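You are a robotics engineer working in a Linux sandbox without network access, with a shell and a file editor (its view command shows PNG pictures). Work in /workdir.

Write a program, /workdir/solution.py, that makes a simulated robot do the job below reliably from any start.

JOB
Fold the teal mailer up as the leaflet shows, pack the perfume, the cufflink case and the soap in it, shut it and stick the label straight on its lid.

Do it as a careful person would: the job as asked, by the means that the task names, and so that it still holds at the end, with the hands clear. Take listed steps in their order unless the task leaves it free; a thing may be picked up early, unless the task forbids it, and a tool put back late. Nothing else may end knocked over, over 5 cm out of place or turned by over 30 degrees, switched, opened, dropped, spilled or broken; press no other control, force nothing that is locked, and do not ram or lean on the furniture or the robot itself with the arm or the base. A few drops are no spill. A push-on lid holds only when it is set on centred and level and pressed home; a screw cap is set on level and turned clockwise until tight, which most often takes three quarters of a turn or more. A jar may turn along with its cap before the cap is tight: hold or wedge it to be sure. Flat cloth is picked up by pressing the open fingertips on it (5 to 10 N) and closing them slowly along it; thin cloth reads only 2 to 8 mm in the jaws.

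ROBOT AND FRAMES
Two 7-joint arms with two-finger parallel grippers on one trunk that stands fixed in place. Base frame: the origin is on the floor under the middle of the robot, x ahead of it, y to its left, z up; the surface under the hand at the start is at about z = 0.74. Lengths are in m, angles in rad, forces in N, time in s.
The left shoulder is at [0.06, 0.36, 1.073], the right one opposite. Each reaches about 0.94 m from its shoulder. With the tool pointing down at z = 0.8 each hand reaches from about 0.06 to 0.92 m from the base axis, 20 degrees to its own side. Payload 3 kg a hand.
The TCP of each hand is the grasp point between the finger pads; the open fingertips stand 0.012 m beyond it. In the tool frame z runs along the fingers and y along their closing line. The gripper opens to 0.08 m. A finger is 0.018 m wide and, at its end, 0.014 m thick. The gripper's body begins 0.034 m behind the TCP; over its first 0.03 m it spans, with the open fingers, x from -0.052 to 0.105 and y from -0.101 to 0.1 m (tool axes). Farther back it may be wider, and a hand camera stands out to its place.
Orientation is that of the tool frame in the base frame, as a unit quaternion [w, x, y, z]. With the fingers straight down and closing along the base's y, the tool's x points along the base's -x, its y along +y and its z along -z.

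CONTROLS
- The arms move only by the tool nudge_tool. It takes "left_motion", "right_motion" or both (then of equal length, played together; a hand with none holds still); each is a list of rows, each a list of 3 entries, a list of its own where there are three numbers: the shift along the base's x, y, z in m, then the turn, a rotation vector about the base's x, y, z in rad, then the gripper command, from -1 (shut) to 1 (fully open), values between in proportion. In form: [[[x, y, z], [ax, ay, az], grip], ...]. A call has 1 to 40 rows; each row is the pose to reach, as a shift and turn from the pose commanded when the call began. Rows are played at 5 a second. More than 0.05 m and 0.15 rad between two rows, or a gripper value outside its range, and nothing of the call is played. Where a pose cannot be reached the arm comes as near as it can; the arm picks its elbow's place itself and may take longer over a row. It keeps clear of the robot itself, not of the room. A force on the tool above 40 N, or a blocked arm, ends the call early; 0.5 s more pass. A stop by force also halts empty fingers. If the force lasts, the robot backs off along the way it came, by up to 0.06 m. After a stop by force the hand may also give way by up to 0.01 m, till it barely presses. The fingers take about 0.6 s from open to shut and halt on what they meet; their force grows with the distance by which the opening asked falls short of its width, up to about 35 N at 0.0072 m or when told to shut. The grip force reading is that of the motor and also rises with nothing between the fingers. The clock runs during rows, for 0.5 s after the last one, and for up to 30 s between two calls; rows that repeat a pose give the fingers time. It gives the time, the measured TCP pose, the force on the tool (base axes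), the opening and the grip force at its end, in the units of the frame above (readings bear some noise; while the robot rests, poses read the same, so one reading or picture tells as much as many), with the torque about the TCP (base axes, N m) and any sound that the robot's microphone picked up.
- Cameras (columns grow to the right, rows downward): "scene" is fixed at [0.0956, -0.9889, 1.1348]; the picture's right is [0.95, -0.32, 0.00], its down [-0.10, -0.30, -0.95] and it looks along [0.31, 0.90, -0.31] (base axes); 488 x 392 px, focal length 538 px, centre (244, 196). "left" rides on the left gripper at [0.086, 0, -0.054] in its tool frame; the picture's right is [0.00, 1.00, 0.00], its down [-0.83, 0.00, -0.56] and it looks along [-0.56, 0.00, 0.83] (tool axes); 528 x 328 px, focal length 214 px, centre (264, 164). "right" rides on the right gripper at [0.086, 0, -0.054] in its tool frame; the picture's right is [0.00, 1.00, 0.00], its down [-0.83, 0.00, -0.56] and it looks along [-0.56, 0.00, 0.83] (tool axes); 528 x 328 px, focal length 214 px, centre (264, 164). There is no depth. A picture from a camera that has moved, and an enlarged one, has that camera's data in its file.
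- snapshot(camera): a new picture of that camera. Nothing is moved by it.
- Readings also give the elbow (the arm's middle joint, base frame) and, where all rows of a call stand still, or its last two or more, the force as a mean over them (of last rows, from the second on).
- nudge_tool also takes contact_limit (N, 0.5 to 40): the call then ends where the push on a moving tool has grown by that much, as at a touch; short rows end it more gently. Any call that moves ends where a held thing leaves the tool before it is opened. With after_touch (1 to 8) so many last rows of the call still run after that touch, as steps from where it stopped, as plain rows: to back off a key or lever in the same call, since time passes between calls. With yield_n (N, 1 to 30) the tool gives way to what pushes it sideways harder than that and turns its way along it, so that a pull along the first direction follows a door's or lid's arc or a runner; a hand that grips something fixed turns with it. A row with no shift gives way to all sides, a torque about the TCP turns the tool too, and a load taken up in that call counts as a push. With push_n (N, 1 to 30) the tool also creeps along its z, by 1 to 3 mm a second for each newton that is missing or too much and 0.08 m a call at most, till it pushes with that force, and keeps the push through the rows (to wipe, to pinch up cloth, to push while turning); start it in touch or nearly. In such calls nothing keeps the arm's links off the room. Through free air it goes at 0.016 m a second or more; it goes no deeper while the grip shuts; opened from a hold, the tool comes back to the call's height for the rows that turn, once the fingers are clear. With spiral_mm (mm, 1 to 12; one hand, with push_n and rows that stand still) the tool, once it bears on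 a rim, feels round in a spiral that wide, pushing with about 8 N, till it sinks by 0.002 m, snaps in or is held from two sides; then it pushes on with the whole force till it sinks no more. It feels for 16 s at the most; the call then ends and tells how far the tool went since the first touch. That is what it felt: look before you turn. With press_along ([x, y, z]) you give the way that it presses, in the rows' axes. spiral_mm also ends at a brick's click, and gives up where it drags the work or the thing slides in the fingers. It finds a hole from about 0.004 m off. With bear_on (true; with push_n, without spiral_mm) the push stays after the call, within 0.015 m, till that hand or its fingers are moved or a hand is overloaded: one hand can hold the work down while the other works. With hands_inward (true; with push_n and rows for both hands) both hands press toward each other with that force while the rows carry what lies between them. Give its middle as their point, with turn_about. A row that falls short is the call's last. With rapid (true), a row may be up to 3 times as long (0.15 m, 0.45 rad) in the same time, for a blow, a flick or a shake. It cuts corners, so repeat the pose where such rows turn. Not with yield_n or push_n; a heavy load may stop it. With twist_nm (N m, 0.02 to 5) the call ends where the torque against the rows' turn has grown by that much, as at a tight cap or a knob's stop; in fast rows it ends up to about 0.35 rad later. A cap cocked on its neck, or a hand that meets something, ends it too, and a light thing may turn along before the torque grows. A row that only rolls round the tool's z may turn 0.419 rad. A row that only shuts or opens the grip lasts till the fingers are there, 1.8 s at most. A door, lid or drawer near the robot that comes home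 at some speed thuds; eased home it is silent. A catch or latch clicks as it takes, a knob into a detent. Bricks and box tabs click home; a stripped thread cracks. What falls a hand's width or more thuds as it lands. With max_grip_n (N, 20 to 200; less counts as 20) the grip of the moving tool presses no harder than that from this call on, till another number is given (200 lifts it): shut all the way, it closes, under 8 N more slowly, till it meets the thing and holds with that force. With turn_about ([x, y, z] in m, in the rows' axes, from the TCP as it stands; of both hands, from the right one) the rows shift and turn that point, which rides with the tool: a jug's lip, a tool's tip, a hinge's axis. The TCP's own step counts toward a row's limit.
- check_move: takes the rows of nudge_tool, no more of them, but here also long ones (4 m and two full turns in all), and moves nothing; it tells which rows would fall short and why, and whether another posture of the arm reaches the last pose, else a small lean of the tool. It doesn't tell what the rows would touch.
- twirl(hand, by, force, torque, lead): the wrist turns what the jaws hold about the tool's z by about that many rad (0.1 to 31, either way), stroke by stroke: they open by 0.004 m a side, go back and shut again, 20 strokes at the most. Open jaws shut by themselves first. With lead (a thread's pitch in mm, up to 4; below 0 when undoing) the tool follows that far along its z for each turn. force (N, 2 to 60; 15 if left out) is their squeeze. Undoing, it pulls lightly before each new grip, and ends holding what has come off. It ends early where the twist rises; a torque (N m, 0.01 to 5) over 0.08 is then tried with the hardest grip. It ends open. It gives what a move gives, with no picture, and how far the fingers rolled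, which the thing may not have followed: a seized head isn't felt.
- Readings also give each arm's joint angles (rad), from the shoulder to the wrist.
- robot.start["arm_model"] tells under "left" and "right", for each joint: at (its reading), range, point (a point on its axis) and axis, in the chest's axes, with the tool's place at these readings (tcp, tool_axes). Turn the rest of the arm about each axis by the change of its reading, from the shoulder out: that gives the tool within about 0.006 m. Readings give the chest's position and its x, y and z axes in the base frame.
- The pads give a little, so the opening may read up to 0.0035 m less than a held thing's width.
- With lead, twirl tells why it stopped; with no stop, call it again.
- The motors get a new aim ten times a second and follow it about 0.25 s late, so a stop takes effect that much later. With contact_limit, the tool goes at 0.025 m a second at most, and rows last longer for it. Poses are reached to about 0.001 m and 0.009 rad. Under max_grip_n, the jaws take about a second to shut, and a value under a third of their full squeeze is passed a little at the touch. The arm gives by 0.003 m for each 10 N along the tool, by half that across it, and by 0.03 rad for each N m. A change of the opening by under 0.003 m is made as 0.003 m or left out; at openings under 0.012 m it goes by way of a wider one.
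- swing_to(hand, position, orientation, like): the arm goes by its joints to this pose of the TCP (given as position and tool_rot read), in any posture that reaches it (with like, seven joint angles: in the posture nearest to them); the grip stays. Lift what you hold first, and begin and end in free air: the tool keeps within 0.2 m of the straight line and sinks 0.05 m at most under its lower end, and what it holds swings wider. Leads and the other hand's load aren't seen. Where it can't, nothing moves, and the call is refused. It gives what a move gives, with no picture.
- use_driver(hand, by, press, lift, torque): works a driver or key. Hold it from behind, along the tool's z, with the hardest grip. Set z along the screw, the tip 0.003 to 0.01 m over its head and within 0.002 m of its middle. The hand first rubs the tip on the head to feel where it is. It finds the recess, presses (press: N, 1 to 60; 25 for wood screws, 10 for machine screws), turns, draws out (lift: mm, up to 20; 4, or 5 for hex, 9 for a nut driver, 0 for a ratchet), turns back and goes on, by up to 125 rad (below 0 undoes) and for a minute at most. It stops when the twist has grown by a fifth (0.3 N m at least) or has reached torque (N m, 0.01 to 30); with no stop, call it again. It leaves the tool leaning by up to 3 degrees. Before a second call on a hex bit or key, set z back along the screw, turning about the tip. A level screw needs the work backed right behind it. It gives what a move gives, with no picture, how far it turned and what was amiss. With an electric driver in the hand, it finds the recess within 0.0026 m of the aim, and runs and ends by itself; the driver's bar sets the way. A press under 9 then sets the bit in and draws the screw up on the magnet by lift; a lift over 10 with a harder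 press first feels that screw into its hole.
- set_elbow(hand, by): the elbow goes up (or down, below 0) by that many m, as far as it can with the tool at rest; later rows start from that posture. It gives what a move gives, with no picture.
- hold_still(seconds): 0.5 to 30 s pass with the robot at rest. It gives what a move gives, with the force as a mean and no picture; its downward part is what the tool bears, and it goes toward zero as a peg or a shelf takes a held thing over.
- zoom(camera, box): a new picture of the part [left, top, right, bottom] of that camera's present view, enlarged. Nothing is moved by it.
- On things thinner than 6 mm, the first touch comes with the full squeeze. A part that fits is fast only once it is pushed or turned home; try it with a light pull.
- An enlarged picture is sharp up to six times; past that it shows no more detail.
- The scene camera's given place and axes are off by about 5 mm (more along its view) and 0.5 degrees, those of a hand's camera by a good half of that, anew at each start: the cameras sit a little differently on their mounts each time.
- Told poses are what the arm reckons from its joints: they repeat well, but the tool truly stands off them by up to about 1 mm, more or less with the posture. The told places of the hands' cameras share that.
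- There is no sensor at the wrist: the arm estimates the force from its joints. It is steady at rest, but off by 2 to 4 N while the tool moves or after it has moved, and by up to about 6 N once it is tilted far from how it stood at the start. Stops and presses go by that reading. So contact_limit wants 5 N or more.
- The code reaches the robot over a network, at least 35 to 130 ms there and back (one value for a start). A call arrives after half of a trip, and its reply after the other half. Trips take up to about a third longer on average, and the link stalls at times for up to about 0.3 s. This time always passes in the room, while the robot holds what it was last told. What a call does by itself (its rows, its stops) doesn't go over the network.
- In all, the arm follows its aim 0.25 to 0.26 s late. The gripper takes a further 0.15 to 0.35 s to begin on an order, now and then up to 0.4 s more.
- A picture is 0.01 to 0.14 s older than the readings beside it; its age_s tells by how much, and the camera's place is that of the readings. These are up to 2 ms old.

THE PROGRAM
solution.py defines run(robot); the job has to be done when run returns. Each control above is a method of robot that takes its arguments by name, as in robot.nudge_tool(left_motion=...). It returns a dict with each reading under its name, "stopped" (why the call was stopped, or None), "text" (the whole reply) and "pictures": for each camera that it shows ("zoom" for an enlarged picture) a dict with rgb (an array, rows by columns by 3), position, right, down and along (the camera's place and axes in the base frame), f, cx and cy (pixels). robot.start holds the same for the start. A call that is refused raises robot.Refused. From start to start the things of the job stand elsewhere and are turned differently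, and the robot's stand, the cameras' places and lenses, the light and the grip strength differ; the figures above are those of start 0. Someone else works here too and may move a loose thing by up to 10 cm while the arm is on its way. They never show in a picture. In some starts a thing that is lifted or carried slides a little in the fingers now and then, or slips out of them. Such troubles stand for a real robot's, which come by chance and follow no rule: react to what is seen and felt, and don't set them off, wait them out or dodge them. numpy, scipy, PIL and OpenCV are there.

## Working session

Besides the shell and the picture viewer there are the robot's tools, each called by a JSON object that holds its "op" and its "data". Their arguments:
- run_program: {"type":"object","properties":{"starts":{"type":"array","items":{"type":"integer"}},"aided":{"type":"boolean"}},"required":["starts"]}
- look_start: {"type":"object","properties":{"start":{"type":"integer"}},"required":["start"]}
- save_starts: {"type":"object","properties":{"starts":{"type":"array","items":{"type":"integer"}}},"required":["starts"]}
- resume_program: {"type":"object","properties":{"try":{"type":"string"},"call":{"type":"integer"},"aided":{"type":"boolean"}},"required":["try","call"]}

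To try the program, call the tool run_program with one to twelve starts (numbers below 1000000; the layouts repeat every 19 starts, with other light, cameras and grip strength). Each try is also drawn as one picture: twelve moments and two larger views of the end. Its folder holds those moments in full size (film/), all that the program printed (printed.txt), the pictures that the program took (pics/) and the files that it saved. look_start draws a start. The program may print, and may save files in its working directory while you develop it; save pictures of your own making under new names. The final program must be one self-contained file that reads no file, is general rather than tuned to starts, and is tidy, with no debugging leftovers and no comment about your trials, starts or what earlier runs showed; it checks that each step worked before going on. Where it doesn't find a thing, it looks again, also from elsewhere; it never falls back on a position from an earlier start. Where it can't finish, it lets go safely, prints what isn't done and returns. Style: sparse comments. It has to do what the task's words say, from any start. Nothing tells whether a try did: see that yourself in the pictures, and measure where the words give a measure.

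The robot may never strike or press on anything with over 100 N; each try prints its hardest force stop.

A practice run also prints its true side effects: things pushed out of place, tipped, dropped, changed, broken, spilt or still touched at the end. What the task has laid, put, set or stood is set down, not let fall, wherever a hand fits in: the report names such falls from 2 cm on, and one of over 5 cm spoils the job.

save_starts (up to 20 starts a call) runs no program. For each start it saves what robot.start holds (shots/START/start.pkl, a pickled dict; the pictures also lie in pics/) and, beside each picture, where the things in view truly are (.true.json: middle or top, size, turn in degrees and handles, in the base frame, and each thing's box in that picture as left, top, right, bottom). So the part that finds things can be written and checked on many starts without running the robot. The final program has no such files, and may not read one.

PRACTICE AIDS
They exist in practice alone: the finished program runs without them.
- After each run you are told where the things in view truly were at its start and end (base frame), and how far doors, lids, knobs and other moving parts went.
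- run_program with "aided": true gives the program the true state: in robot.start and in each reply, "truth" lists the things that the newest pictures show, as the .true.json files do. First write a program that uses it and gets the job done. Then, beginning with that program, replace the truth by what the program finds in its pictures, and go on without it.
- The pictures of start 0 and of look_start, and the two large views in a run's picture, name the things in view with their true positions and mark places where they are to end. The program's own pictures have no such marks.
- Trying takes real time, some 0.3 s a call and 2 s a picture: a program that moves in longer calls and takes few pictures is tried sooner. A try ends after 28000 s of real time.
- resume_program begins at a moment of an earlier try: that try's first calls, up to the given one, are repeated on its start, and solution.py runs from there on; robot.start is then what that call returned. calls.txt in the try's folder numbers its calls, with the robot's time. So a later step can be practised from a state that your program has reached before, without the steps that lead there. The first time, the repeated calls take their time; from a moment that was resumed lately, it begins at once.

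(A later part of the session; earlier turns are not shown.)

```bash
cd /workdir; cat src/f_plan.py src/c_see.py
```

```text
def box_gap(P, middle, half):
    d = np.abs(P - middle) - half
    return np.linalg.norm(np.maximum(d, 0), axis=-1) + np.minimum(d.max(-1), 0)


def crowding(gap, wanted):
    return np.maximum(wanted - gap, 0) ** 2


def filled(hulls):
    """Points all over convex bodies."""
    t = np.linspace(0, 0.5, 4)[:, None, None, None]
    return np.vstack([(P * t + P[:, None] * (1 - t)).reshape(-1, 3) for P in hulls])


def underside(P):
    """Thins points to the lowest one over each patch of table."""
    P = P[np.argsort(P[:, 2])]
    return P[np.unique(np.round(P[:, :2] / 14) @ (1000, 1), return_index=True)[1]]


def swept(steps):
    """The room that the hands need for (step, side) pairs, about a mailer at the origin that faces the robot."""
    sketch = Sketch({h: ready(place((0, 0, -90)), h) for h in HANDS})
    for step, side in steps:
        step(sketch, place((0, 0, -90), side))
    poses = sketch.poses[:1]
    for q in sketch.poses:
        if (q.gap(poses[-1]) > (10, 0.08)).any():
            poses.append(q)
    return underside(np.vstack([underside(filled(hand_hulls(q))) for q in poses]))


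class Room:
    """The table's edges and what stands on it."""

    def __init__(self, front, left, foot, label):
        self.front, self.left, self.leaflet, self.label = front, left, place(foot), label

    def gap(self, P, blocks=()):
        """From points to the nearest of the robot's stand, the leaflet, the label's feeder and the given blocks."""
        gaps = [box_gap(P, (0, 0, TABLE - 50), (145, 500, 52)),
                box_gap(self.leaflet.local(P) @ rot("x", -30), (0, 100, 150), (225, 100, 165)),
                box_gap(self.label.frame().local(P), (0, 29, 0), (60, 71, 70))]
        return np.min(gaps + [box_gap(b.frame().local(P), 0, np.multiply(b.size, (0.5, 0.5, 1))) for b in blocks], 0)

    def inside(self, P):
        """How far points lie from the table's edges and the leaflet's foot."""
        return np.min([P[..., 0] - self.front, self.left - P[..., 1],
                       box_gap(self.leaflet.local(P), (0, 200, 0), (225, 200, 100))], 0)


class Stage:
    """Where the mailer may lie for some steps: clear of everything, and where the arms have room in their joints."""

    def __init__(self, room, steps, body, nearest, farthest, ideal):
        self.room, self.nearest, self.farthest, self.ideal = room, nearest, farthest, ideal
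        self.cloud = underside(np.vstack([swept(steps), body]))

    def cost(self, spots, turn=0):
        x, gap = spots[:, 0], self.room.gap(self.cloud @ rot("z", turn).T + np.pad(spots, ((0, 0), (0, 1)))[:, None]).min(1)
        return (crowding(gap, 25) + crowding(x - self.nearest, 25) + crowding(self.farthest - x, 25)
                + (((spots - self.ideal) / (14, 20)) ** 2).sum(1))

    def choose(self, near):
        """The best spot, with a liking for staying near the last one."""
        best = np.array((450.0, 20.0))
        for step, n in ((25, 8), (5, 4)):
            spots = best + step * np.mgrid[-n:n + 1, -n:n + 1].reshape(2, -1).T
            best = spots[(self.cost(spots) + 0.1 * np.linalg.norm(spots - near[:2], axis=1)).argmin()]
        self.spot = np.r_[best, -90]
        if self.suits(near, 20):
            self.spot = np.r_[near[:2], -90]
        return self.spot

    def suits(self, state, leeway=90, straight=6):
        turn = wrap(state[2] + 90)
        return self.cost(state[None, :2], turn)[0] - self.cost(self.spot[None, :2])[0] + straight * turn ** 2 < leeway


class Slide:
    """Strokes that take the blank to a spot, round whatever is in the way; places are those of its middle."""

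    STEP, MIDDLE, FOLLOWS = np.array((12, 12, 7.5)), np.array((0, 50, 0)), np.array((0.9, 0.9, 0.72))

    def __init__(self, room, mailer, spot, blocks):
        self.room, self.mailer, self.blocks = room, mailer, blocks
        goal = self.middle(spot)
        self.first = goal - self.STEP * np.round((goal - (room.front + 45, -400, -270)) / self.STEP)
        self.nodes = self.first + self.STEP * np.moveaxis(np.mgrid[:28, :58, :48], 0, -1)
        free, toll = room.gap(grid(1), blocks), []
        rim = mailer.rim(np.r_[0, 0, 0, mailer.state[3:]])[0]
        rim = underside(rim[mailer.cut & (rim[:, 2] < TABLE + 80)]) - self.MIDDLE
        for nodes in np.moveaxis(self.nodes, 2, 0):
            P = nodes[:, :, None, :2] + (rim @ rot("z", nodes[0, 0, 2]).T)[:, :2]
            gap = ndimage.map_coordinates(free, np.moveaxis(P - (GRID_X[0], GRID_Y[0]), -1, 0) / CELL, order=0).min(-1)
            toll.append((crowding(gap, 25) + crowding(nodes[..., 0] - room.front, 75)) / 100)
        self.toll = np.stack(toll, -1)
        self.rest = np.where(np.abs(self.nodes - goal).max(-1) < 1, 0.0, 1e6)
        lengths = np.linalg.norm(np.mgrid[-1:2, -1:2, -1:2].T * (1, 1, 2), axis=-1).T
        for _ in range(80):
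            self.rest = np.minimum(self.rest, self.toll + ndimage.grey_erosion(self.rest, structure=-lengths, mode="nearest"))

    def middle(self, state):
        return np.r_[place(state).world(self.MIDDLE)[:2], wrap(state[2] + 90) - 90]

    def stroke(self, state):
        """The next stroke's two lines and spread, and where it should leave the blank."""
        now = self.middle(state)
        way = self.nodes - now
        near = (np.hypot(way[..., 0], way[..., 1]) < 170) & (np.abs(way[..., 2]) < (44 if self.mailer["back"] < 15 else 12))
        steps = np.abs(way[near] / self.STEP)
        along = (now + way[near] * np.linspace(0.1, 1, 10)[:, None, None] - self.first) / self.STEP
        toll = ndimage.map_coordinates(self.toll, np.moveaxis(along, -1, 0), order=1, mode="nearest").mean(0)
        order = np.argsort(self.rest[near] + 0.6 * np.linalg.norm(steps * (1, 1, 2), axis=1) + 0.8 * toll * steps.max(1))
        options = []
        for end in self.nodes[near][order[np.arange(16) ** 2]]:
            after = np.r_[place(end).world(-self.MIDDLE)[:2], end[2]]
            options.append((*max(self.holds(state, after), key=lambda hold: hold[0]), after))
            if options[-1][0] > 8:
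                break
        return max(options, key=lambda option: option[0])[1:]

    def holds(self, before, after):
        """Ways to press on the blank for a stroke, each with the room that it leaves."""
        flat = [(y, 105, skew) for y in (15, 50, 85, 115) for skew in (0, -20, 20)]
        for y, spread, skew in flat if self.mailer["back"] < 15 else [(-22, 192, wrap(before[2] + 90))]:
            ends = [place(s).world((0, y, 0))[:2] for s in (before, after)]
            way = np.r_[ends[1] - ends[0], wrap(after[2] - before[2])] / self.FOLLOWS
            a = np.r_[ends[0], -90 + skew * max(0, 1 - abs(way[2]) / 60) - way[2] / 2]
            room = 20
            for line, state in ((a, before), (a + way, after)):
                for h in HANDS:
                    tip = place(line, SIDE[h]).world((spread, 0, 0))
                    room = min(room, tip[0] - self.room.front - 8, self.mailer.depth(place(state).local(tip)) - 4,
                               self.room.gap(np.vstack(hand_hulls(shove_pose(h, line, spread))), self.blocks).min())
            yield room - 0.02 * (y + abs(skew)), a, a + way, spread


class Camera:
    def __init__(self):
        self.mount, self.wood = np.zeros(6), None


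class Picture:
    """A hand camera's picture, its colours balanced on the table's wood."""

    def __init__(self, raw, camera, hulls):
        self.camera, self.f, self.centre = camera, raw["f"], np.array([raw["cx"], raw["cy"]]) - 0.5
        self.told = np.array(raw["position"]) * 1000, np.array([raw["right"], raw["down"], raw["along"]]).T
        rgb = cv2.GaussianBlur(raw["rgb"].astype(np.float32), (0, 0), 0.7) + 1
        if camera.wood is None:
            hue, saturation, _ = cv2.split(cv2.cvtColor(rgb / 256, cv2.COLOR_RGB2HSV))
            camera.wood = np.median(rgb[(hue > 10) & (hue < 70) & (saturation > 0.2)], axis=0)
        self.rgb, self.tints = rgb / camera.wood, {}
        self.bright = self.rgb.mean(2)
        hidden = np.ones(rgb.shape[:2], np.uint8)
        hidden[1:-1, 1:-1] = 0
        for P in hulls:
            P = P[(P - self.position) @ self.axes[:, 2] > 5]
            if len(P) > 2:
                cv2.fillConvexPoly(hidden, cv2.convexHull(self.project(P).astype(np.int32)), 1)
        self.clear = 1 - cv2.dilate(hidden, np.ones((9, 9), np.uint8)).astype(np.float32)
        card = cv2.morphologyEx(self.tint("teal"), cv2.MORPH_CLOSE, np.ones((5, 5), np.uint8))
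        self.teal = self.clear * np.clip(7 * card - 3.1, -1, 1)

    @property
    def position(self):
        return self.told[0] + self.told[1] @ self.camera.mount[:3]

    @property
    def axes(self):
        return self.told[1] @ Rot.from_rotvec(np.radians(self.camera.mount[3:])).as_matrix()

    def project(self, P):
        c = (P - self.position) @ self.axes
        return c[..., :2] / np.maximum(c[..., 2:], 1) * self.f + self.centre

    def tint(self, name):
        """A map that is near 1 on the named colour and near 0 on wood."""
        if name not in self.tints:
            (R, G, B), bright = cv2.split(self.rgb), self.bright
            near = cv2.GaussianBlur(bright, (0, 0), 3) + 0.03
            if name == "black":
                hue = np.max([2.3 * R - 1.3 * B, 1.2 * bright - 0.6, 0.1 * bright, 3 * self.tint("teal") - 1.7], 0)
                hue = cv2.morphologyEx(hue, cv2.MORPH_OPEN, np.ones((9, 9), np.uint8))
                value = 1.1 - 1.1 * hue / cv2.blur(cv2.morphologyEx(hue, cv2.MORPH_CLOSE, np.ones((101, 101), np.uint8)), (15, 15))
            elif name == "white":
                value = cv2.morphologyEx(np.minimum(2.5 * (B - R), R), cv2.MORPH_CLOSE, np.ones((9, 9), np.uint8))
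                value /= cv2.GaussianBlur(cv2.dilate(np.maximum(0.85 * value, 0.7 * R), np.ones((41, 41), np.uint8)), (0, 0), 8)
            elif name == "grey":
                value = np.log(B / R)
            else:
                value = {"teal": (G + B) / 2 - R, "pink": 2.4 * (R - G) + (B - G), "yellow": 0.6 * (R + G) - 1.2 * B}[name] / near
            self.tints[name] = value
        return self.tints[name]

    def edges(self, thing, state, reach):
        """Looks across the thing's outline for the step in its colour: point numbers, pixels, normals, offsets, steps."""
        P, out = thing.rim(state)
        i = np.flatnonzero(thing.shown(state, self) & (sample(self.clear, self.project(P)) > 0.99))
        u = self.project(P[i])
        along = self.project(P[i] + thing.tangents(state)[i]) - u
        normal = unit(along[:, ::-1] * (1, -1))
        normal *= np.sign(((self.project(P[i] + out[i]) - u) * normal).sum(1))[:, None]
        offsets = np.arange(-reach - 1.5, reach + 1.6, 0.5)
        contrast = np.log(sample(self.bright, u + 3 * normal) / sample(self.bright, u - 4 * normal))
        bleed = thing.bleed * (np.clip(contrast, -0.3, 1.4) - 0.2)
        line = u[:, None] + normal[:, None] * (offsets - bleed[:, None])[..., None]
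        profile = sample(self.tint(thing.tint), line)
        step = (profile[:, :-6] - profile[:, 6:]) * sample(self.clear, line)[:, 3:-3]
        best = step.max(1, initial=0)
        peak = offsets[3:-3][(step * (1 - 0.3 * np.abs(offsets[3:-3]) / reach)).argmax(1)]
        weight = np.maximum(step - 0.65 * best[:, None], 1e-9) * (np.abs(offsets[3:-3] - peak[:, None]) < 2.1)
        return i, u, normal, weight @ offsets[3:-3] / weight.sum(1), best


def sample(image, u):
    return ndimage.map_coordinates(image, [u[..., 1], u[..., 0]], order=1, mode="nearest")


def misfit(thing, state, pictures, edges):
    P = thing.rim(state)[0]
    return np.concatenate([(((p.project(P[i]) - u) * normal).sum(1) - offset)[step > 0.25]
                           for p, (i, u, normal, offset, step) in zip(pictures, edges)])


def fit(thing, state, pictures, free=(0, 1, 2), reaches=(10, 5, 2.5)):
    """Fits the free numbers of the state to the pictures; also gives the share of the outline that was found."""
    state, free = np.array(state, float), list(free)
    guess, firmness = state[free], np.where(np.array(free) < 3, 0.01, 0.1)
    for reach in reaches:
        edges = [p.edges(thing, state, reach) for p in pictures]

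        def errors(v):
            state[free] = guess + v
            return np.r_[misfit(thing, state, pictures, edges), firmness * v]

        left = errors(least_squares(errors, state[free] - guess, loss="cauchy", f_scale=reach / 2.2, max_nfev=12).x)
    expected = sum(len(e[0]) for e in edges)
    return state, (np.abs(left[:-len(free)]) < 1.5).sum() / max(expected, 20)


def calibrate(mailer, pictures):
    """Finds how the cameras sit on their mounts from several views of the flat blank."""
    cameras = list({id(p.camera): p.camera for p in pictures}.values())
    v, start = np.zeros(3 + 6 * len(cameras)), mailer.state[:3].copy()
    for reach in (10, 5, 2.5):
        edges = [p.edges(mailer, mailer.state, reach) for p in pictures]

        def errors(v):
            mailer.state[:3] = start + v[:3]
            for camera, mount in zip(cameras, v[3:].reshape(-1, 6)):
                camera.mount = mount.copy()
            return np.r_[misfit(mailer, mailer.state, pictures, edges), (v[3:].reshape(-1, 2, 3) / [[10], [1]]).ravel()]

        v = least_squares(errors, v, loss="cauchy", f_scale=reach / 4, max_nfev=15).x
        left = errors(v)
    return (np.abs(left) < 1.5).sum() / max(sum(len(e[0]) for e in edges), 20)


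def grid(z):
    x, y = np.meshgrid(GRID_X, GRID_Y, indexing="ij")
    return np.stack([x, y, np.full(x.shape, TABLE + z)], -1)


def around(p, radius):
    return np.hypot(GRID_X[:, None] - p[0], GRID_Y - p[1]) < radius


def overhead(pictures, tint, z):
    """The plane z from above: 1 where it has the tint, -1 where not, 0 where unseen."""
    total, seen = 0, 1e-6
    for p in pictures:
        u = p.project(grid(z))
        clear = sample(p.clear, u)
        total, seen = total + clear * np.clip(4 * sample(p.tint(tint), u) - 2.2, -1, 1), seen + clear
    return (total / seen).astype(np.float32)


def search(view, patches, yaws, allowed=True):
    """Where a pattern of (outline, value) patches fits the overhead view best: x, y, yaw and the match, 1 at most."""
    half = int(max(np.linalg.norm(o, axis=1).max() for o, _ in patches) / CELL) + 2
    view, best = np.pad(view, half), (0, 0, 0, -1)
    for yaw in yaws:
        pattern = np.zeros((2 * half + 1, 2 * half + 1), np.float32)
        for outline, value in patches:
            corners = (np.array(outline) @ rot("z", yaw)[:2, :2].T / CELL + half)[:, ::-1]
            cv2.fillPoly(pattern, [np.round(corners * 16).astype(np.int32)], value, shift=4)
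        match = np.where(allowed, cv2.matchTemplate(view, pattern, cv2.TM_CCORR) / np.abs(pattern).sum(), -1)
        i, j = np.unravel_index(match.argmax(), match.shape)
        if match[i, j] > best[3]:
            best = GRID_X[i], GRID_Y[j], yaw, match[i, j]
    return np.array(best[:3], float), best[3]


def ringed(outlines, width):
    ring = width * np.array([(cosd(a), sind(a)) for a in range(0, 360, 45)])
    hulls = [cv2.convexHull((np.array(o)[:, None] + ring).reshape(-1, 2).astype(np.float32))[:, 0] for o in outlines]
    return [(h, -1) for h in hulls] + [(o, 1) for o in outlines]


def table_lines(pictures):
    """The table's front and left edges, and the foot of the leaflet: straight lines where the wood ends."""
    total, seen = 0, 1e-6
    for p in pictures:
        u = p.project(grid(0))
        grey = sample(p.tint("grey"), u)
        usable = ndimage.binary_erosion((sample(p.clear, u) > 0.99) & (sample(p.tint("teal"), u) < 0.55), np.ones((5, 5)))
        total = total + usable * np.clip([5 * (np.roll(grey, -2, a) - np.roll(grey, 2, a)) for a in (0, 1)], -1, 1)
        seen = seen + usable
    ahead, aside = (total / seen).astype(np.float32)
    front = ndimage.uniform_filter1d(-ahead[:, np.abs(GRID_Y) < 450].mean(1), 3) * (GRID_X < 500)
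    i = np.flatnonzero((front == ndimage.maximum_filter1d(front, 5)) & (front >= 0.4 * front.max()))[-1]
    left = ndimage.uniform_filter1d(aside[i:i + 100].mean(0), 3) * (GRID_Y > 380)
    foot, match = search(ahead, [(rectangle(500, 8), -0.5), (rectangle(420, 8), 1)], range(-114, -65, 2),
                         (np.abs(GRID_X[:, None] - GRID_X[i] - 450) < 130) & (GRID_Y > -150))
    return GRID_X[i], GRID_Y[left.argmax()], foot, min(front[i], left.max(), match)


def contents(picture, F, tint):
    """The area inside the open mailer that a good of that tint covers."""
    u = picture.project(F.world(np.mgrid[-76:77:2, -52:53:2, 22:23].T[0]))
    teal, pink, yellow = (sample(picture.tint(name), u) for name in ("teal", "pink", "yellow"))
    kind = np.where(np.maximum(pink, yellow) < 0.2, "black", np.where(pink > yellow, "pink", "yellow"))
    return 4 * ndimage.binary_opening((teal < 0.42) & (kind == tint), np.ones((8, 8))).sum()


def overlap(mailer, state, pictures):
    """How well the mailer's silhouette covers the teal: the sum of +1 on teal and -1 off it, and its area."""
    score, area = 0, 1
    corners = mailer.corners(state)
    for p in pictures:
        mask = np.zeros(p.clear.shape, np.uint8)
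        for P in corners:
            cv2.fillConvexPoly(mask, np.round(16 * p.project(P)).astype(np.int32), 1, shift=4)
        n = cv2.countNonZero(mask)
        score, area = score + n * cv2.mean(p.teal, mask)[0], area + n * cv2.mean(p.clear, mask)[0]
    return score, area


def settle(mailer, state, pictures, sweeps=()):
    """Moves the silhouette onto the teal; sweeps lists (panel, angles) that are tried throughout."""
    def best(i, values):
        trials = [np.r_[state[:i], v, state[i + 1:]] for v in values]
        return max(trials, key=lambda s: overlap(mailer, s, pictures)[0] - 1.5 * abs(s[i] - state[i]))

    for step in (24, 10, 4):
        for _ in range(6):
            before = state
            for i in range(3):
                state = best(i, state[i] + np.array((0, -step, step)) / (1 + (i == 2)))
            if (state == before).all():
                break
        for name, angles in sweeps if step < 24 else ():
            state = best(mailer.index[name], [state[mailer.index[name]], *angles])
    return state
```

```bash
cd /workdir; cat dev/hooks.py; cat build fk lg; ls dev; ls runs | tail -20
```

```text
# ---- dev hooks
import pickle as _pk, sys as _sys, time as _time, traceback as _tb, base64 as _b64
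_TN={'front':'front wall','back':'back wall','lid':'lid','tuck':'tuck flap'}
for _h in HANDS:
    for _a,_b in(('front ear','front ear'),('back ear','back ear'),('outer','outer wall'),('top','wall top'),('inner','inner wall'),('wing','lid wing')): _TN[f'{_h} {_a}']=f'{_h} {_b}'
def _ab(n): return ''.join(w[0] for w in n.split()).upper() if n!='lid' else 'LID'
def _v(x,d=0): return ','.join(f'{a:.{d}f}' for a in np.ravel(x))
def _ts(t): return np.r_[np.array(t['centre'])*1000,t['yaw'],t['tilt']]
class _Done(Exception): pass
_CHEAT=False
class _Rec:
    def __init__(s,r):
        s.r=r;s.start=r.start;s.Refused=r.Refused;s.n=_RESUME['n'] if _RESUME else 0;s.f=open('replies.txt','w');s.l=open('log.txt','w');s.T={};s.seen={};s.t=0;s.job=None;s.note(r.start)
    def log(s,*a): print(*a,file=s.l,flush=True)
    def note(s,o):
        new={t['name'].replace('teal mailer ',''):t for t in o.get('truth',[])};s.T.update(new);out=''
        s.fresh=getattr(s,'fresh') | set(new) if 'fresh' in s.__dict__ else set()
        for n,t in s.T.items():
            v=np.array([t['now']]) if 'now' in t else _ts(t) if 'tilt' in t else None
            if v is not None and np.abs(v-s.seen.get(n,0)).max()>1.6: s.seen[n]=v;out+=f" {_ab(n) if 'now' in t else n.split()[-1]}={_v(v)}"
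        return out
    def __getattr__(s,k):
        def f(**kw):
            fr=_sys._getframe(1)
            while fr.f_code.co_name in('play','move','go','visit','views','picture','<listcomp>','g'): fr=fr.f_back
            where=f'{fr.f_code.co_name}+{fr.f_lineno-fr.f_code.co_firstlineno}'
            s.n+=1
            try: o=getattr(s.r,k)(**kw)
            except s.Refused as e: s.log(s.n,where,'!! REFUSED',k,e);raise
            s.f.write(f'== {s.n} {k}\n'+o.get('text','')+'\n');s.f.flush()
            if k=='snapshot':
                _pk.dump((where,kw['camera'],{**{a:b for a,b in s.job.arms.reply.items() if a!='pictures'},**o,'truth':list(s.T.values()),'job':_state(s.job)}),open(f'shot{s.n:03d}.pkl','wb'));d=s.note(o)
                if d: s.log(s.n,'shot',d)
            else:
                s.t=o['time_s'];x=' | '.join(l[:110] for l in o['text'].split('\n') if not l.startswith(('stops so far','time_s','left_','right_','chest','left joints allow','right joints allow')))
                F=' '.join(f"{h[0]}F={_v(o[h+'_wrist_force'])}" for h in HANDS if np.linalg.norm(o[h+'_wrist_force'])>7)
                s.log(s.n,f'{s.t:.0f}s',where if k=='nudge_tool' else k,F,s.note(o),'!! '+x if x else '')
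            return o
        return f
def _state(j):
    r=j.room
    return _pk.loads(_pk.dumps(dict(n=j.robot.n,cams={h:(c.mount,c.wood) for h,c in j.cameras.items()},mailer=j.mailer.state,blocks=[(b.state,b.foot,b.size) for b in j.goods+[j.label]],
        room=r and (r.front,r.left,np.r_[r.leaflet.o[:2],r.leaflet.yaw]),spots={k:s.spot for k,s in j.stages.items()},pinching=j.pinching,aim={h:(q.p,q.R,q.w) for h,q in j.arms.aim.items()})))
def _restore(j,S):
    for h,c in j.cameras.items(): c.mount,c.wood=S['cams'][h]
    j.mailer.state=S['mailer'].copy();j.pinching=S['pinching'];j.arms.aim={h:Pose(*q) for h,q in S['aim'].items()}
    for b,v in zip(j.goods+[j.label],S['blocks']): b.state,b.foot,b.size=v
    for h,u in (('left',10),('right',13)):
        if S['i']>u: j.mailer.lock(h)
    j.room=Room(*S['room'],j.label)
    if S['spots']:
        _plan(j)
        for k,s in S['spots'].items(): j.stages[k].spot=s
_plan=Job.plan;_U=dict(i=0,depth=0,trail=[]);_Q={}
def _unit(name):
    f=getattr(Job,name)
    def g(j,*a,**kw):
        R=j.robot;top=not _U['depth']
        if top:
            _U['i']+=1
            if _RESUME and _U['i']<_RESUME['i']: return
            if _RESUME and _U['i']==_RESUME['i']:
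                _restore(j,_RESUME)
                if _U['i']>13: _U['depth']+=1;j.look();_U['depth']-=1
            if _U['i']>_UNTIL: raise _Done()
            tag=getattr(a[0],'__name__',str(a[0])[:24]) if a else name;_U['tag']=f"{_U['i']}:{tag}"
            R.log(f"#### unit {_U['i']} {tag} call {R.n}");_pk.dump({**_state(j),'i':_U['i']},open(f"unit{_U['i']:02d}.pkl",'wb'))
        _U['depth']+=1;t0=_time.process_time()
        if name=='look': R.fresh=set()
        try: return f(j,*a,**kw)
        finally:
            _U['depth']-=1;T=R.T;m=j.mailer
            if name in('look','survey'):
                s=f"  >{name} {_v(m.state[:3])} share={_Q.get('fit',0):.2f} ov={_Q.get('overlap',0):.2f} cpu={_time.process_time()-t0:.1f}"
                if 'teal mailer' in T:
                    s+=' err='+_v(wrap(m.state[:3]-_ts(T['teal mailer'])[[0,1,3]]),1)+''.join(f" {_ab(b)}:{m[a]:.0f}/{T[b]['now']:.0f}" for a,b in _TN.items() if b in T and abs(m[a]-T[b]['now'])>5)
                else: s+=''.join(f' {_ab(b)}={m[a]:.0f}' for a,b in _TN.items() if abs(m[a])>3)
                R.log(s)
                if name=='look' and 'teal mailer' in T and _CHEAT:
                    tr=_ts(T['teal mailer'])[[0,1,3]]
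                    if np.abs(wrap(m.state[:3]-tr)).max()>3.5: m.state[:3]=tr;R.log('  !! CHEAT pose')
                    for a,b in _TN.items():
                        if b in R.fresh and abs(m[a]-T[b]['now'])>14: m[a]=T[b]['now'];R.log('  !! CHEAT',a)
            if name=='survey' and j.room: R.log('  room',j.room.front,j.room.left,_v(_state(j)['room'][2]),f"cal={_Q['calibrate']:.2f} lines={_Q['table_lines']:.2f}",*[_v(c.mount,1) for c in j.cameras.values()])
            if name=='plan': R.log('  spots',*[f'{k}:{_v(s.spot[:2])}({s.cost(s.spot[None,:2])[0]:.0f})' for k,s in j.stages.items()],f'cpu={_time.process_time()-t0:.1f}')
            if name=='find':
                b=a[0];R.log(f"  >find {b.name} {_v(b.state) if b.state is not None else ''} match={_Q['search']:.2f} share={_Q.get('fit',0):.2f}",_v(wrap(b.state-_ts(T[b.name])[[0,1,3]],180),1) if b.name in T and b.state is not None else '')
    setattr(Job,name,g)
for _n in('survey','plan','clear_space','look','fold','lock','retry','stick','find'): _unit(_n)
def _spy(name):
    f=globals()[name]
    def g(*a,**kw):
        o=f(*a,**kw)
        if name=='fit' and isinstance(a[0],HeldLabel): _U['R'].log('  >held',_v(o[0],1),f'{o[1]:.2f}')
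        _Q[name]=o[0]/o[1] if name=='overlap' else o[-1] if isinstance(o,tuple) else o;return o
    globals()[name]=g
for _n in('fit','overlap','search','calibrate','table_lines'): _spy(_n)
_run,_init=run,Job.__init__
def _init2(j,robot): _init(j,robot);robot.job=j
Job.__init__=_init2
def run(robot):
    R=_U['R']=_Rec(robot)
    def init(s,*a): R.log('  !!',type(s).__name__,str(a[0])[:70])
    Trouble.__init__=init
    try: _run(R)
    except _Done: pass
    except Exception: R.log(_tb.format_exc());print(_tb.format_exc()[-300:])
    print(_U.get('tag'),f't={R.t:.0f}')
#!/usr/bin/env python3
"""./build [until] [run unit] -> dev solution.py ; ./build final"""
import sys,glob,pickle,base64,os
os.chdir('/workdir');a=sys.argv[1:]
s=''.join(open(f).read() for f in sorted(glob.glob('src/*.py')))
if a!=['final']:
    r='None'
    if len(a)>1:
        d=glob.glob(f'runs/{a[1]}')[0];b=open(f'{d}/unit{int(a[2]):02d}.pkl','rb').read();r=f'__import__("pickle").loads(__import__("base64").b64decode({base64.b64encode(b)!r}))';print(d,'call',pickle.loads(b)['n'])
    s+=f'\n_UNTIL={a[0] if a else 99}\n_RESUME={r}\n'+open('dev/hooks.py').read()
open('solution.py','w').write(s);compile(s,'s','exec')
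#!/bin/bash
cd /workdir; export OMP_NUM_THREADS=1 OPENBLAS_NUM_THREADS=1; echo "$@" | tr ' ' '\n' | xargs -P2 -I{} sh -c './py dev/fake.py {} > /tmp/fk{} 2>&1'; for i in "$@"; do cat /tmp/fk$i | cut -c1-900; done
#!/bin/bash
# ./lg run from_unit to_unit : log without bare moves
f=$(ls -d /workdir/runs/$1)/log.txt; sed -n "/^#### unit ${2:-1} /,/^#### unit ${3:-99} /p" $f | grep -v '^[0-9]* [0-9]*s [a-z_+0-9]* *\([lr]F=[-0-9,]* *\)\?$' | sed 's/cpu=[0-9.]* //;s/the force on the tool passed its limit //;s/(the readings.*//' | cut -c1-${4:-170}
core0.py
data.py
dbg.py
e1.py
e2.py
e3.py
e4.py
e5.py
e5_front.py
e6.py
e7.py
e8.py
e9.py
fake.py
geo.py
hooks.py
layouts.py
lib.py
ls_starts.py
maps.py
model.py
mont.py
off.py
ops.py
ov.py
rect.py
steps.py
steps2.py
t_bias.py
t_cal.py
t_goods.py
t_label.py
t_look.py
067_start0
067_start12
067_start14
067_start30
067_start6
067_start7
068_start30
069_start30
070_start30
071_start30
072_start30
073_start30
074_start13
074_start16
074_start18
074_start2
074_start3
074_start4
074_start5
074_start9
```

```bash
cd /workdir; ./lg 074_start3 10 12 200 | head -60; echo; cat /tmp/t.py; python3 /tmp/t.py '074*'
```

```text
#### unit 10 left call 165
168 345s lock_side+14 rF=0,0,10  LIW=37 LWT=4 LOW=52 
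169 348s lock_side+15 rF=0,-0,8  LIW=46 LBE=89 LOW=89 LFE=90 
170 350s lock_side+16 rF=0,-1,8  LIW=63 LWT=12 LBE=91 
171 352s free_wall+3   mailer=461,-7,741,-90,0 FW=86 LIW=65 
173 359s lock_side+23   mailer=457,-6,741,-93,0 LID=2 LLW=8 
174 363s lock_side+24   mailer=461,-6,741,-91,0 LIW=123 BW=88 LWT=52 LLW=15 TF=2 !! stopped in row 12 (left hand): the held thing left the tool; the commanded pose is now the measured one
176 365s press_side+3 lF=-2,2,11  LIW=121 LWT=58 
177 366s press_side+6 lF=-3,3,12  LIW=118 LWT=61 
178 367s press_side+6 lF=-2,4,16  LIW=116 LWT=64 
179 368s press_side+6 lF=-2,5,20  LIW=114 LWT=66 
180 369s press_side+6 lF=-4,6,24  LIW=109 LWT=71 
181 370s press_side+6 lF=-4,6,29  LIW=103 LWT=78 
182 371s press_side+7   LBE=90 LLW=13 
183 374s press_side+8   LIW=109 LWT=70 LLW=16 
  >look 461,-8,-92 share=0.83 ov=0.85 err=1.2,-2.5,0.1 LFE:81/90 LBE:84/90 LWT:64/70 LIW:12/109
195 395s press_again+1   FW=84 LIW=71 BW=82 LWT=39 LBE=81 LOW=51 LFE=82 LID=0 
196 398s press_again+2   mailer=455,-65,741,-93,0 LIW=73 BW=79 LBE=73 LOW=5 LFE=64 
197 400s press_side+3   mailer=457,-71,742,-92,0 LIW=70 LWT=37 LOW=1 
198 402s press_side+6   LIW=72 
199 403s press_side+6   LIW=76 LWT=36 
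200 404s press_side+6 lF=-1,-1,8  LIW=84 LWT=29 
201 405s press_side+6 lF=-3,1,12  LIW=90 LWT=22 
202 406s press_side+6 lF=-4,1,14  LIW=97 LWT=16 
203 406s press_side+7   LIW=75 LWT=32 LOW=2 
204 409s press_side+8   LIW=70 LWT=39 LOW=13 
  >look 458,-73,-92 share=0.53 ov=0.87 err=0.3,-1.6,-0.3 FW:90/84 BW:90/79 LID:-16/0 LFE:90/64 LBE:90/73 LWT:79/39 LIW:101/70 LLW:9/16 RBE:-12/-5 RLW:-7/0
224 439s press_again+2 lF=1,4,21  mailer=452,-66,742,-95,0 FW=89 LIW=110 LWT=49 LBE=83 LOW=8 LFE=84 
225 441s press_side+3 lF=-3,1,36  LBE=87 LOW=14 LFE=88 
226 442s press_side+6 lF=-3,1,38  LWT=50 
228 444s press_side+6 lF=-2,-1,10  FW=86 LIW=105 LWT=52 LOW=16 !! stopped in row 2 (left hand): at 43 N 
  !! Stopped stopped in row 2 (left hand): a
229 449s withdraw+8   mailer=452,-64,741,-95,0 FW=84 LIW=70 BW=76 LWT=40 LBE=73 LFE=77 
  >look 453,-66,-96 share=0.50 ov=0.88 err=0.9,-1.6,-0.8 FW:90/84 BW:90/76 LID:-20/0 LFE:90/77 LBE:90/73 LWT:79/40 LIW:101/70 LLW:8/16 RBE:-13/-5 RLW:-11/0
267 502s press_again+2 lF=-1,-1,7  mailer=452,-48,741,-96,0 FW=77 LIW=111 BW=74 LWT=56 LBE=94 LOW=18 LFE=94 
268 504s press_side+3 lF=0,-2,7  FW=83 LIW=81 BW=79 LWT=42 LBE=98 LFE=98 
270 506s press_side+6 lF=-2,-2,8  LIW=78 
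273 509s press_side+6 lF=-1,-6,20  LBE=101 LFE=101 
274 510s press_side+7   FW=80 LIW=74 BW=76 LBE=97 LOW=15 LFE=97 
275 514s press_side+8   FW=77 LIW=70 BW=73 LWT=40 LBE=73 LFE=75 
  !! Trouble the mailer cannot be made out
  >look 453,-66,-96 share=0.49 ov=0.89 err=0.9,-17.6,0.2 FW:90/77 BW:90/73 LID:-20/0 LFE:90/75 LBE:90/73 LOW:90/16 LWT:79/40 LIW:101/70 LLW:8/16 RBE:-13/-5 RLW:-11/0

import re,glob,sys
for d in sorted(glob.glob('runs/'+sys.argv[1])):
    R=dict((int(a),b) for a,b in re.findall(r'== (\d+) \w+\n(.*?)(?=\n== |\Z)',open(d+'/replies.txt').read(),re.S));wt=iw=0;out=''
    for l in open(d+'/log.txt'):
        m=re.search(r'[LR]WT=(-?\d+)',l);wt=m[1] if m else wt
        m=re.search(r'[LR]IW=(-?\d+)',l);iw=m[1] if m else iw
        if re.search(r'press_side\+[36]',l):
            n=int(l.split()[0]);t=R[n];h='left' if float(re.search(r'left_position: \[.*, (.*)\]',t)[1])<.779 else 'right'
            g=lambda k:re.search(h+k+r': (.*)',t)[1]
            if '+3' in l: out+=f'\n{d[9:]} {h[0]} '
            out+=f"[{eval(g('_wrist_force'))[2]:.0f}N {wt}/{iw} z{eval(g('_position'))[2]*1000-752.4:.1f} w{float(g('_width'))*1000:.1f} g{float(g('_grasp_force')):.0f}{'*'*l.count('click')}]"
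    print(out,end='')

start13 l [13N 52/123 z21.1 w11.6 g10][15N 57/121 z20.6 w10.5 g7][14N 66/114 z19.8 w10.3 g4][15N 80/101 z18.6 w10.8 g6**]
start13 r [15N 50/124 z21.8 w12.4 g11][14N 54/122 z21.4 w11.1 g8][15N 61/118 z20.9 w10.0 g4][18N 75/105 z19.3 w10.8 g6][23N 80/100 z18.7 w10.8 g7**]
start16 l [2N 48/124 z23.5 w13.9 g3]
start16 l [12N 54/124 z20.9 w11.0 g9][13N 58/120 z20.7 w10.1 g7][13N 64/116 z20.3 w10.1 g6][17N 73/107 z19.4 w10.3 g7][20N 80/101 z18.6 w10.8 g8**]
start16 r [14N 71/109 z21.0 w9.4 g17][11N 77/103 z18.9 w9.8 g4][10N 80/100 z18.6 w10.1 g4**]
start18 l [13N 55/122 z20.8 w10.3 g10][13N 59/120 z20.2 w9.5 g7][16N 65/115 z19.8 w9.8 g9][20N 70/110 z19.2 w10.3 g10][23N 73/107 z18.8 w10.4 g10][26N 80/101 z18.4 w10.6 g11**]
start18 r [10N 54/123 z20.5 w10.6 g12][11N 60/120 z20.1 w9.5 g6][12N 63/116 z19.8 w9.8 g7][18N 70/110 z19.2 w10.2 g9][21N 74/106 z18.8 w10.4 g10][23N 79/101 z18.2 w10.6 g10]
start2 l [13N 69/111 z19.6 w9.1 g18][12N 80/101 z18.5 w9.8 g5**]
start2 r [-4N 53/126 z22.2 w9.4 g27]
start2 r [12N 53/123 z21.0 w10.8 g10][10N 58/121 z20.7 w9.8 g7][13N 64/116 z20.2 w10.1 g4][14N 75/105 z19.0 w10.3 g9][18N 78/102 z18.7 w10.6 g8][22N 78/102 z18.5 w10.6 g9**]
start3 l [11N 58/121 z20.6 w9.5 g9][12N 61/118 z20.7 w9.1 g8][16N 64/116 z20.5 w9.9 g9][20N 66/114 z20.2 w9.9 g10][24N 71/109 z19.7 w10.3 g11][29N 78/103 z19.0 w10.6 g13]
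start3 l [2N 37/70 z16.3 w8.0 g40][4N 37/72 z15.6 w8.0 g40][4N 36/76 z15.2 w8.0 g41][8N 29/84 z14.2 w8.0 g41][12N 22/90 z13.4 w7.6 g40][14N 16/97 z12.7 w7.6 g40]
start3 r [1N 49/110 z200.2 w80.2 g0][1N 50/110 z200.2 w80.2 g0][0N 50/110 z200.2 w80.2 g0][1N 52/105 z199.9 w80.2 g0]
start3 l [7N 42/81 z18.8 w7.6 g0][9N 42/81 z17.9 w7.6 g0][8N 42/78 z17.4 w7.6 g0][13N 42/78 z17.0 w7.6 g0][16N 42/78 z16.6 w7.2 g0][20N 42/78 z16.3 w7.2 g0]
start9 l [13N 55/122 z20.6 w10.6 g9][13N 58/120 z20.7 w9.9 g7][15N 65/114 z19.9 w10.2 g5][18N 78/102 z18.5 w10.6 g6][21N 78/102 z18.3 w10.6 g6**]
```

```bash
cd /workdir; cat dev/fake.py
```

```text
"""kinematic stand-in: joint limits, clearances, durations"""
from lib import *
import sys,model,collections
from layouts import L
class Fake:
    class Refused(Exception): pass
    def __init__(s):
        s.start=pickle.load(open('/workdir/shots/12/start.pkl','rb'));s.ch={h:Chain(s.start,h) for h in HANDS};s.q={h:s.ch[h].at for h in HANDS}
        s.p={h:s.ch[h].forward(s.q[h])[0].jaws(80) for h in HANDS};s.t=0;s.n=0;s.bad=collections.OrderedDict();s.start={**s.start,**s.reply()};s.held=0
        import core0;s.old={h:core0.Chain(s.start,h) for h in HANDS}
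    def reply(s):
        r={'text':'','stopped':None}
        for h in HANDS:
            x,y,z,w=Rot.from_matrix(s.p[h].R).as_quat();r|={h+'_position':s.p[h].p/1000,h+'_tool_rot':[w,x,y,z],h+'_width':s.p[h].w/1000,h+'_wrist_force':[0,0,0],h+'_joint angles':s.q[h]}
        return r
    def flag(s,where,what,v,lim):
        if v<lim: s.bad[where,what]=min(v,s.bad.get((where,what),1e9))
    def nudge_tool(s,**kw):
        fr=sys._getframe(1)
        while fr.f_code.co_name in('play','move','go','views','<listcomp>'): fr=fr.f_back
        where=f'{fr.f_code.co_name}+{fr.f_lineno-fr.f_code.co_firstlineno}'
        if where.startswith('look'): where='look@'+s.lastw
        else: s.lastw=where
        p0=dict(s.p);rows={h:kw[h+'_motion'] for h in HANDS if h+'_motion' in kw};s.n+=1;s.t+=.65;j=s.job
        for i in range(len(next(iter(rows.values())))):
            s.t+=.2
            for h,r in rows.items():
                q=Pose(p0[h].p+np.array(r[i][0])*1000,Rot.from_rotvec(r[i][1]).as_matrix()@p0[h].R,(r[i][2]+1)*40);assert (q.gap(s.p[h])<(50,.15)).all(),where
                s.p[h]=q;s.q[h]=s.ch[h].follow(s.q[h],q,3);m=s.ch[h].margin(s.q[h]);m[3]+=.1;s.flag(where,f'{h[0]} j{m.argmin()+1}',m.min()*100,8)
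                s.flag(where,f'{h[0]} stretch',s.q[h][3]*100,65);s.flag(where,f'{h[0]} own',(lambda a,b:np.linalg.norm(a[:,None]-b,axis=-1).min()-110)(*s.ch[h].balls(s.q[h])),22)
                if j.room:
                    P=filled(hand_hulls(q));s.flag(where,h[0]+' room',j.room.gap(P,[g for g in j.goods if not g.foot and g is not getattr(j,'cur',0)]).min(),10 if 'take_label' not in where else -12)
                    s.flag(where,h[0]+' table',np.vstack(hand_hulls(q)[:4])[:,2].min()-740,3)
                    if 'go' in(sys._getframe(3).f_code.co_name,) or where.startswith(('stow','pick','set_down','shove+')):
                        m=j.mailer;T=m.placements(j.true);P=P[P[:,2]>752]
                        for (n,pn),(R,t) in zip(m.panels.items(),T):
                            o=np.array(pn[3]);s.flag(where,h[0]+' '+n,box_gap((P-t)@R,(*(o.max(0)+o.min(0))/2,1.5),(*(o.max(0)-o.min(0))/2,1.5)).min(),.5 if 'set_down' in where or 'stow' in where else 7)
            if i%3==0:
                d=model.near(*[model.arm_world(s.old[h],s.q[h],s.p[h].w,Pose) for h in HANDS],45)
                if d: s.flag((where+f':{i}' if len(sys.argv)>2 else where.split('+')[0])+(j.pinching or ' ')[0],d[0][1]+'/'+d[0][2],d[0][0],27)
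        return s.reply()
    def swing_to(s,hand,like,**kw): s.q[hand]=np.array(like);s.t+=4;s.swings+=1;return s.reply()
    swings=0
class J(Job):
    def survey(s):
        l=s.l;s.mailer.state[:3]=l[0];s.true=s.mailer.state.copy()
        for b,v in zip(s.goods+[s.label],l[1:5]): b.state=np.array(v,float)
        s.arms.go({h:s.lookout(h) for h in HANDS});s.arms.go({h:s.lookout(h,480,240,0,0) for h in HANDS});s.room=Room(*l[5:],s.label);s.look();s.trail=[]
    def picture(s,h): return None
    def look(s,**e):
        for n,a in e.items(): s.mailer[n]=a
        if np.abs(s.true-s.mailer.state)[:3].max()>1: s.trail.append(','.join(f'{v:.0f}' for v in s.mailer.state[:3]))
        s.true=s.mailer.state.copy();s.views({h:ready(s.stand(),h) for h in HANDS if h!=s.pinching})
        for h in HANDS:
            if h!=s.pinching and s.mailer['front']>20: s.views({h:peek(s.stand(),h,s.mailer['lid']>60)});s.arms.visit({h:ready(s.stand(),h)})
    def find(s,b,*a): s.cur=b;return True
    def check_grip(s,*a): pass
    def stow(s,g): super().stow(g);g.done=1
    def packed(s,g): return hasattr(g,'done')
    def straighten(s,D): s.on=Block('','',(9,9,0));s.on.state=s.mailer.state
    def stuck(s): return getattr(s,'on',None)
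    def park(s,g,st): s.trail.append(f'{g.name[:4]}>{st[0]:.0f},{st[1]:.0f}');r=super().park(g,st);s.cur=0;return r
if __name__=='__main__':
  for k in map(int,sys.argv[1:2]):
    R=Fake();j=J(R);R.job=j;j.l=L[k];R.lastw=''
    try:
        for f in(j.fold_up,j.pack,j.shut,j.stick): f()
    except Trouble as e: print('TROUBLE',e)
    print(f'== {k} t={R.t:.0f} calls={R.n} swings={R.swings}',*[f'{n}:{s.spot[0]:.0f},{s.spot[1]:.0f}({s.cost(s.spot[None,:2])[0]:.0f})' for n,s in j.stages.items()]);print('  ',*j.trail)
    print('  ','; '.join(f'{w} {a} {v:.0f}' for (w,a),v in R.bad.items()),flush=True)
```

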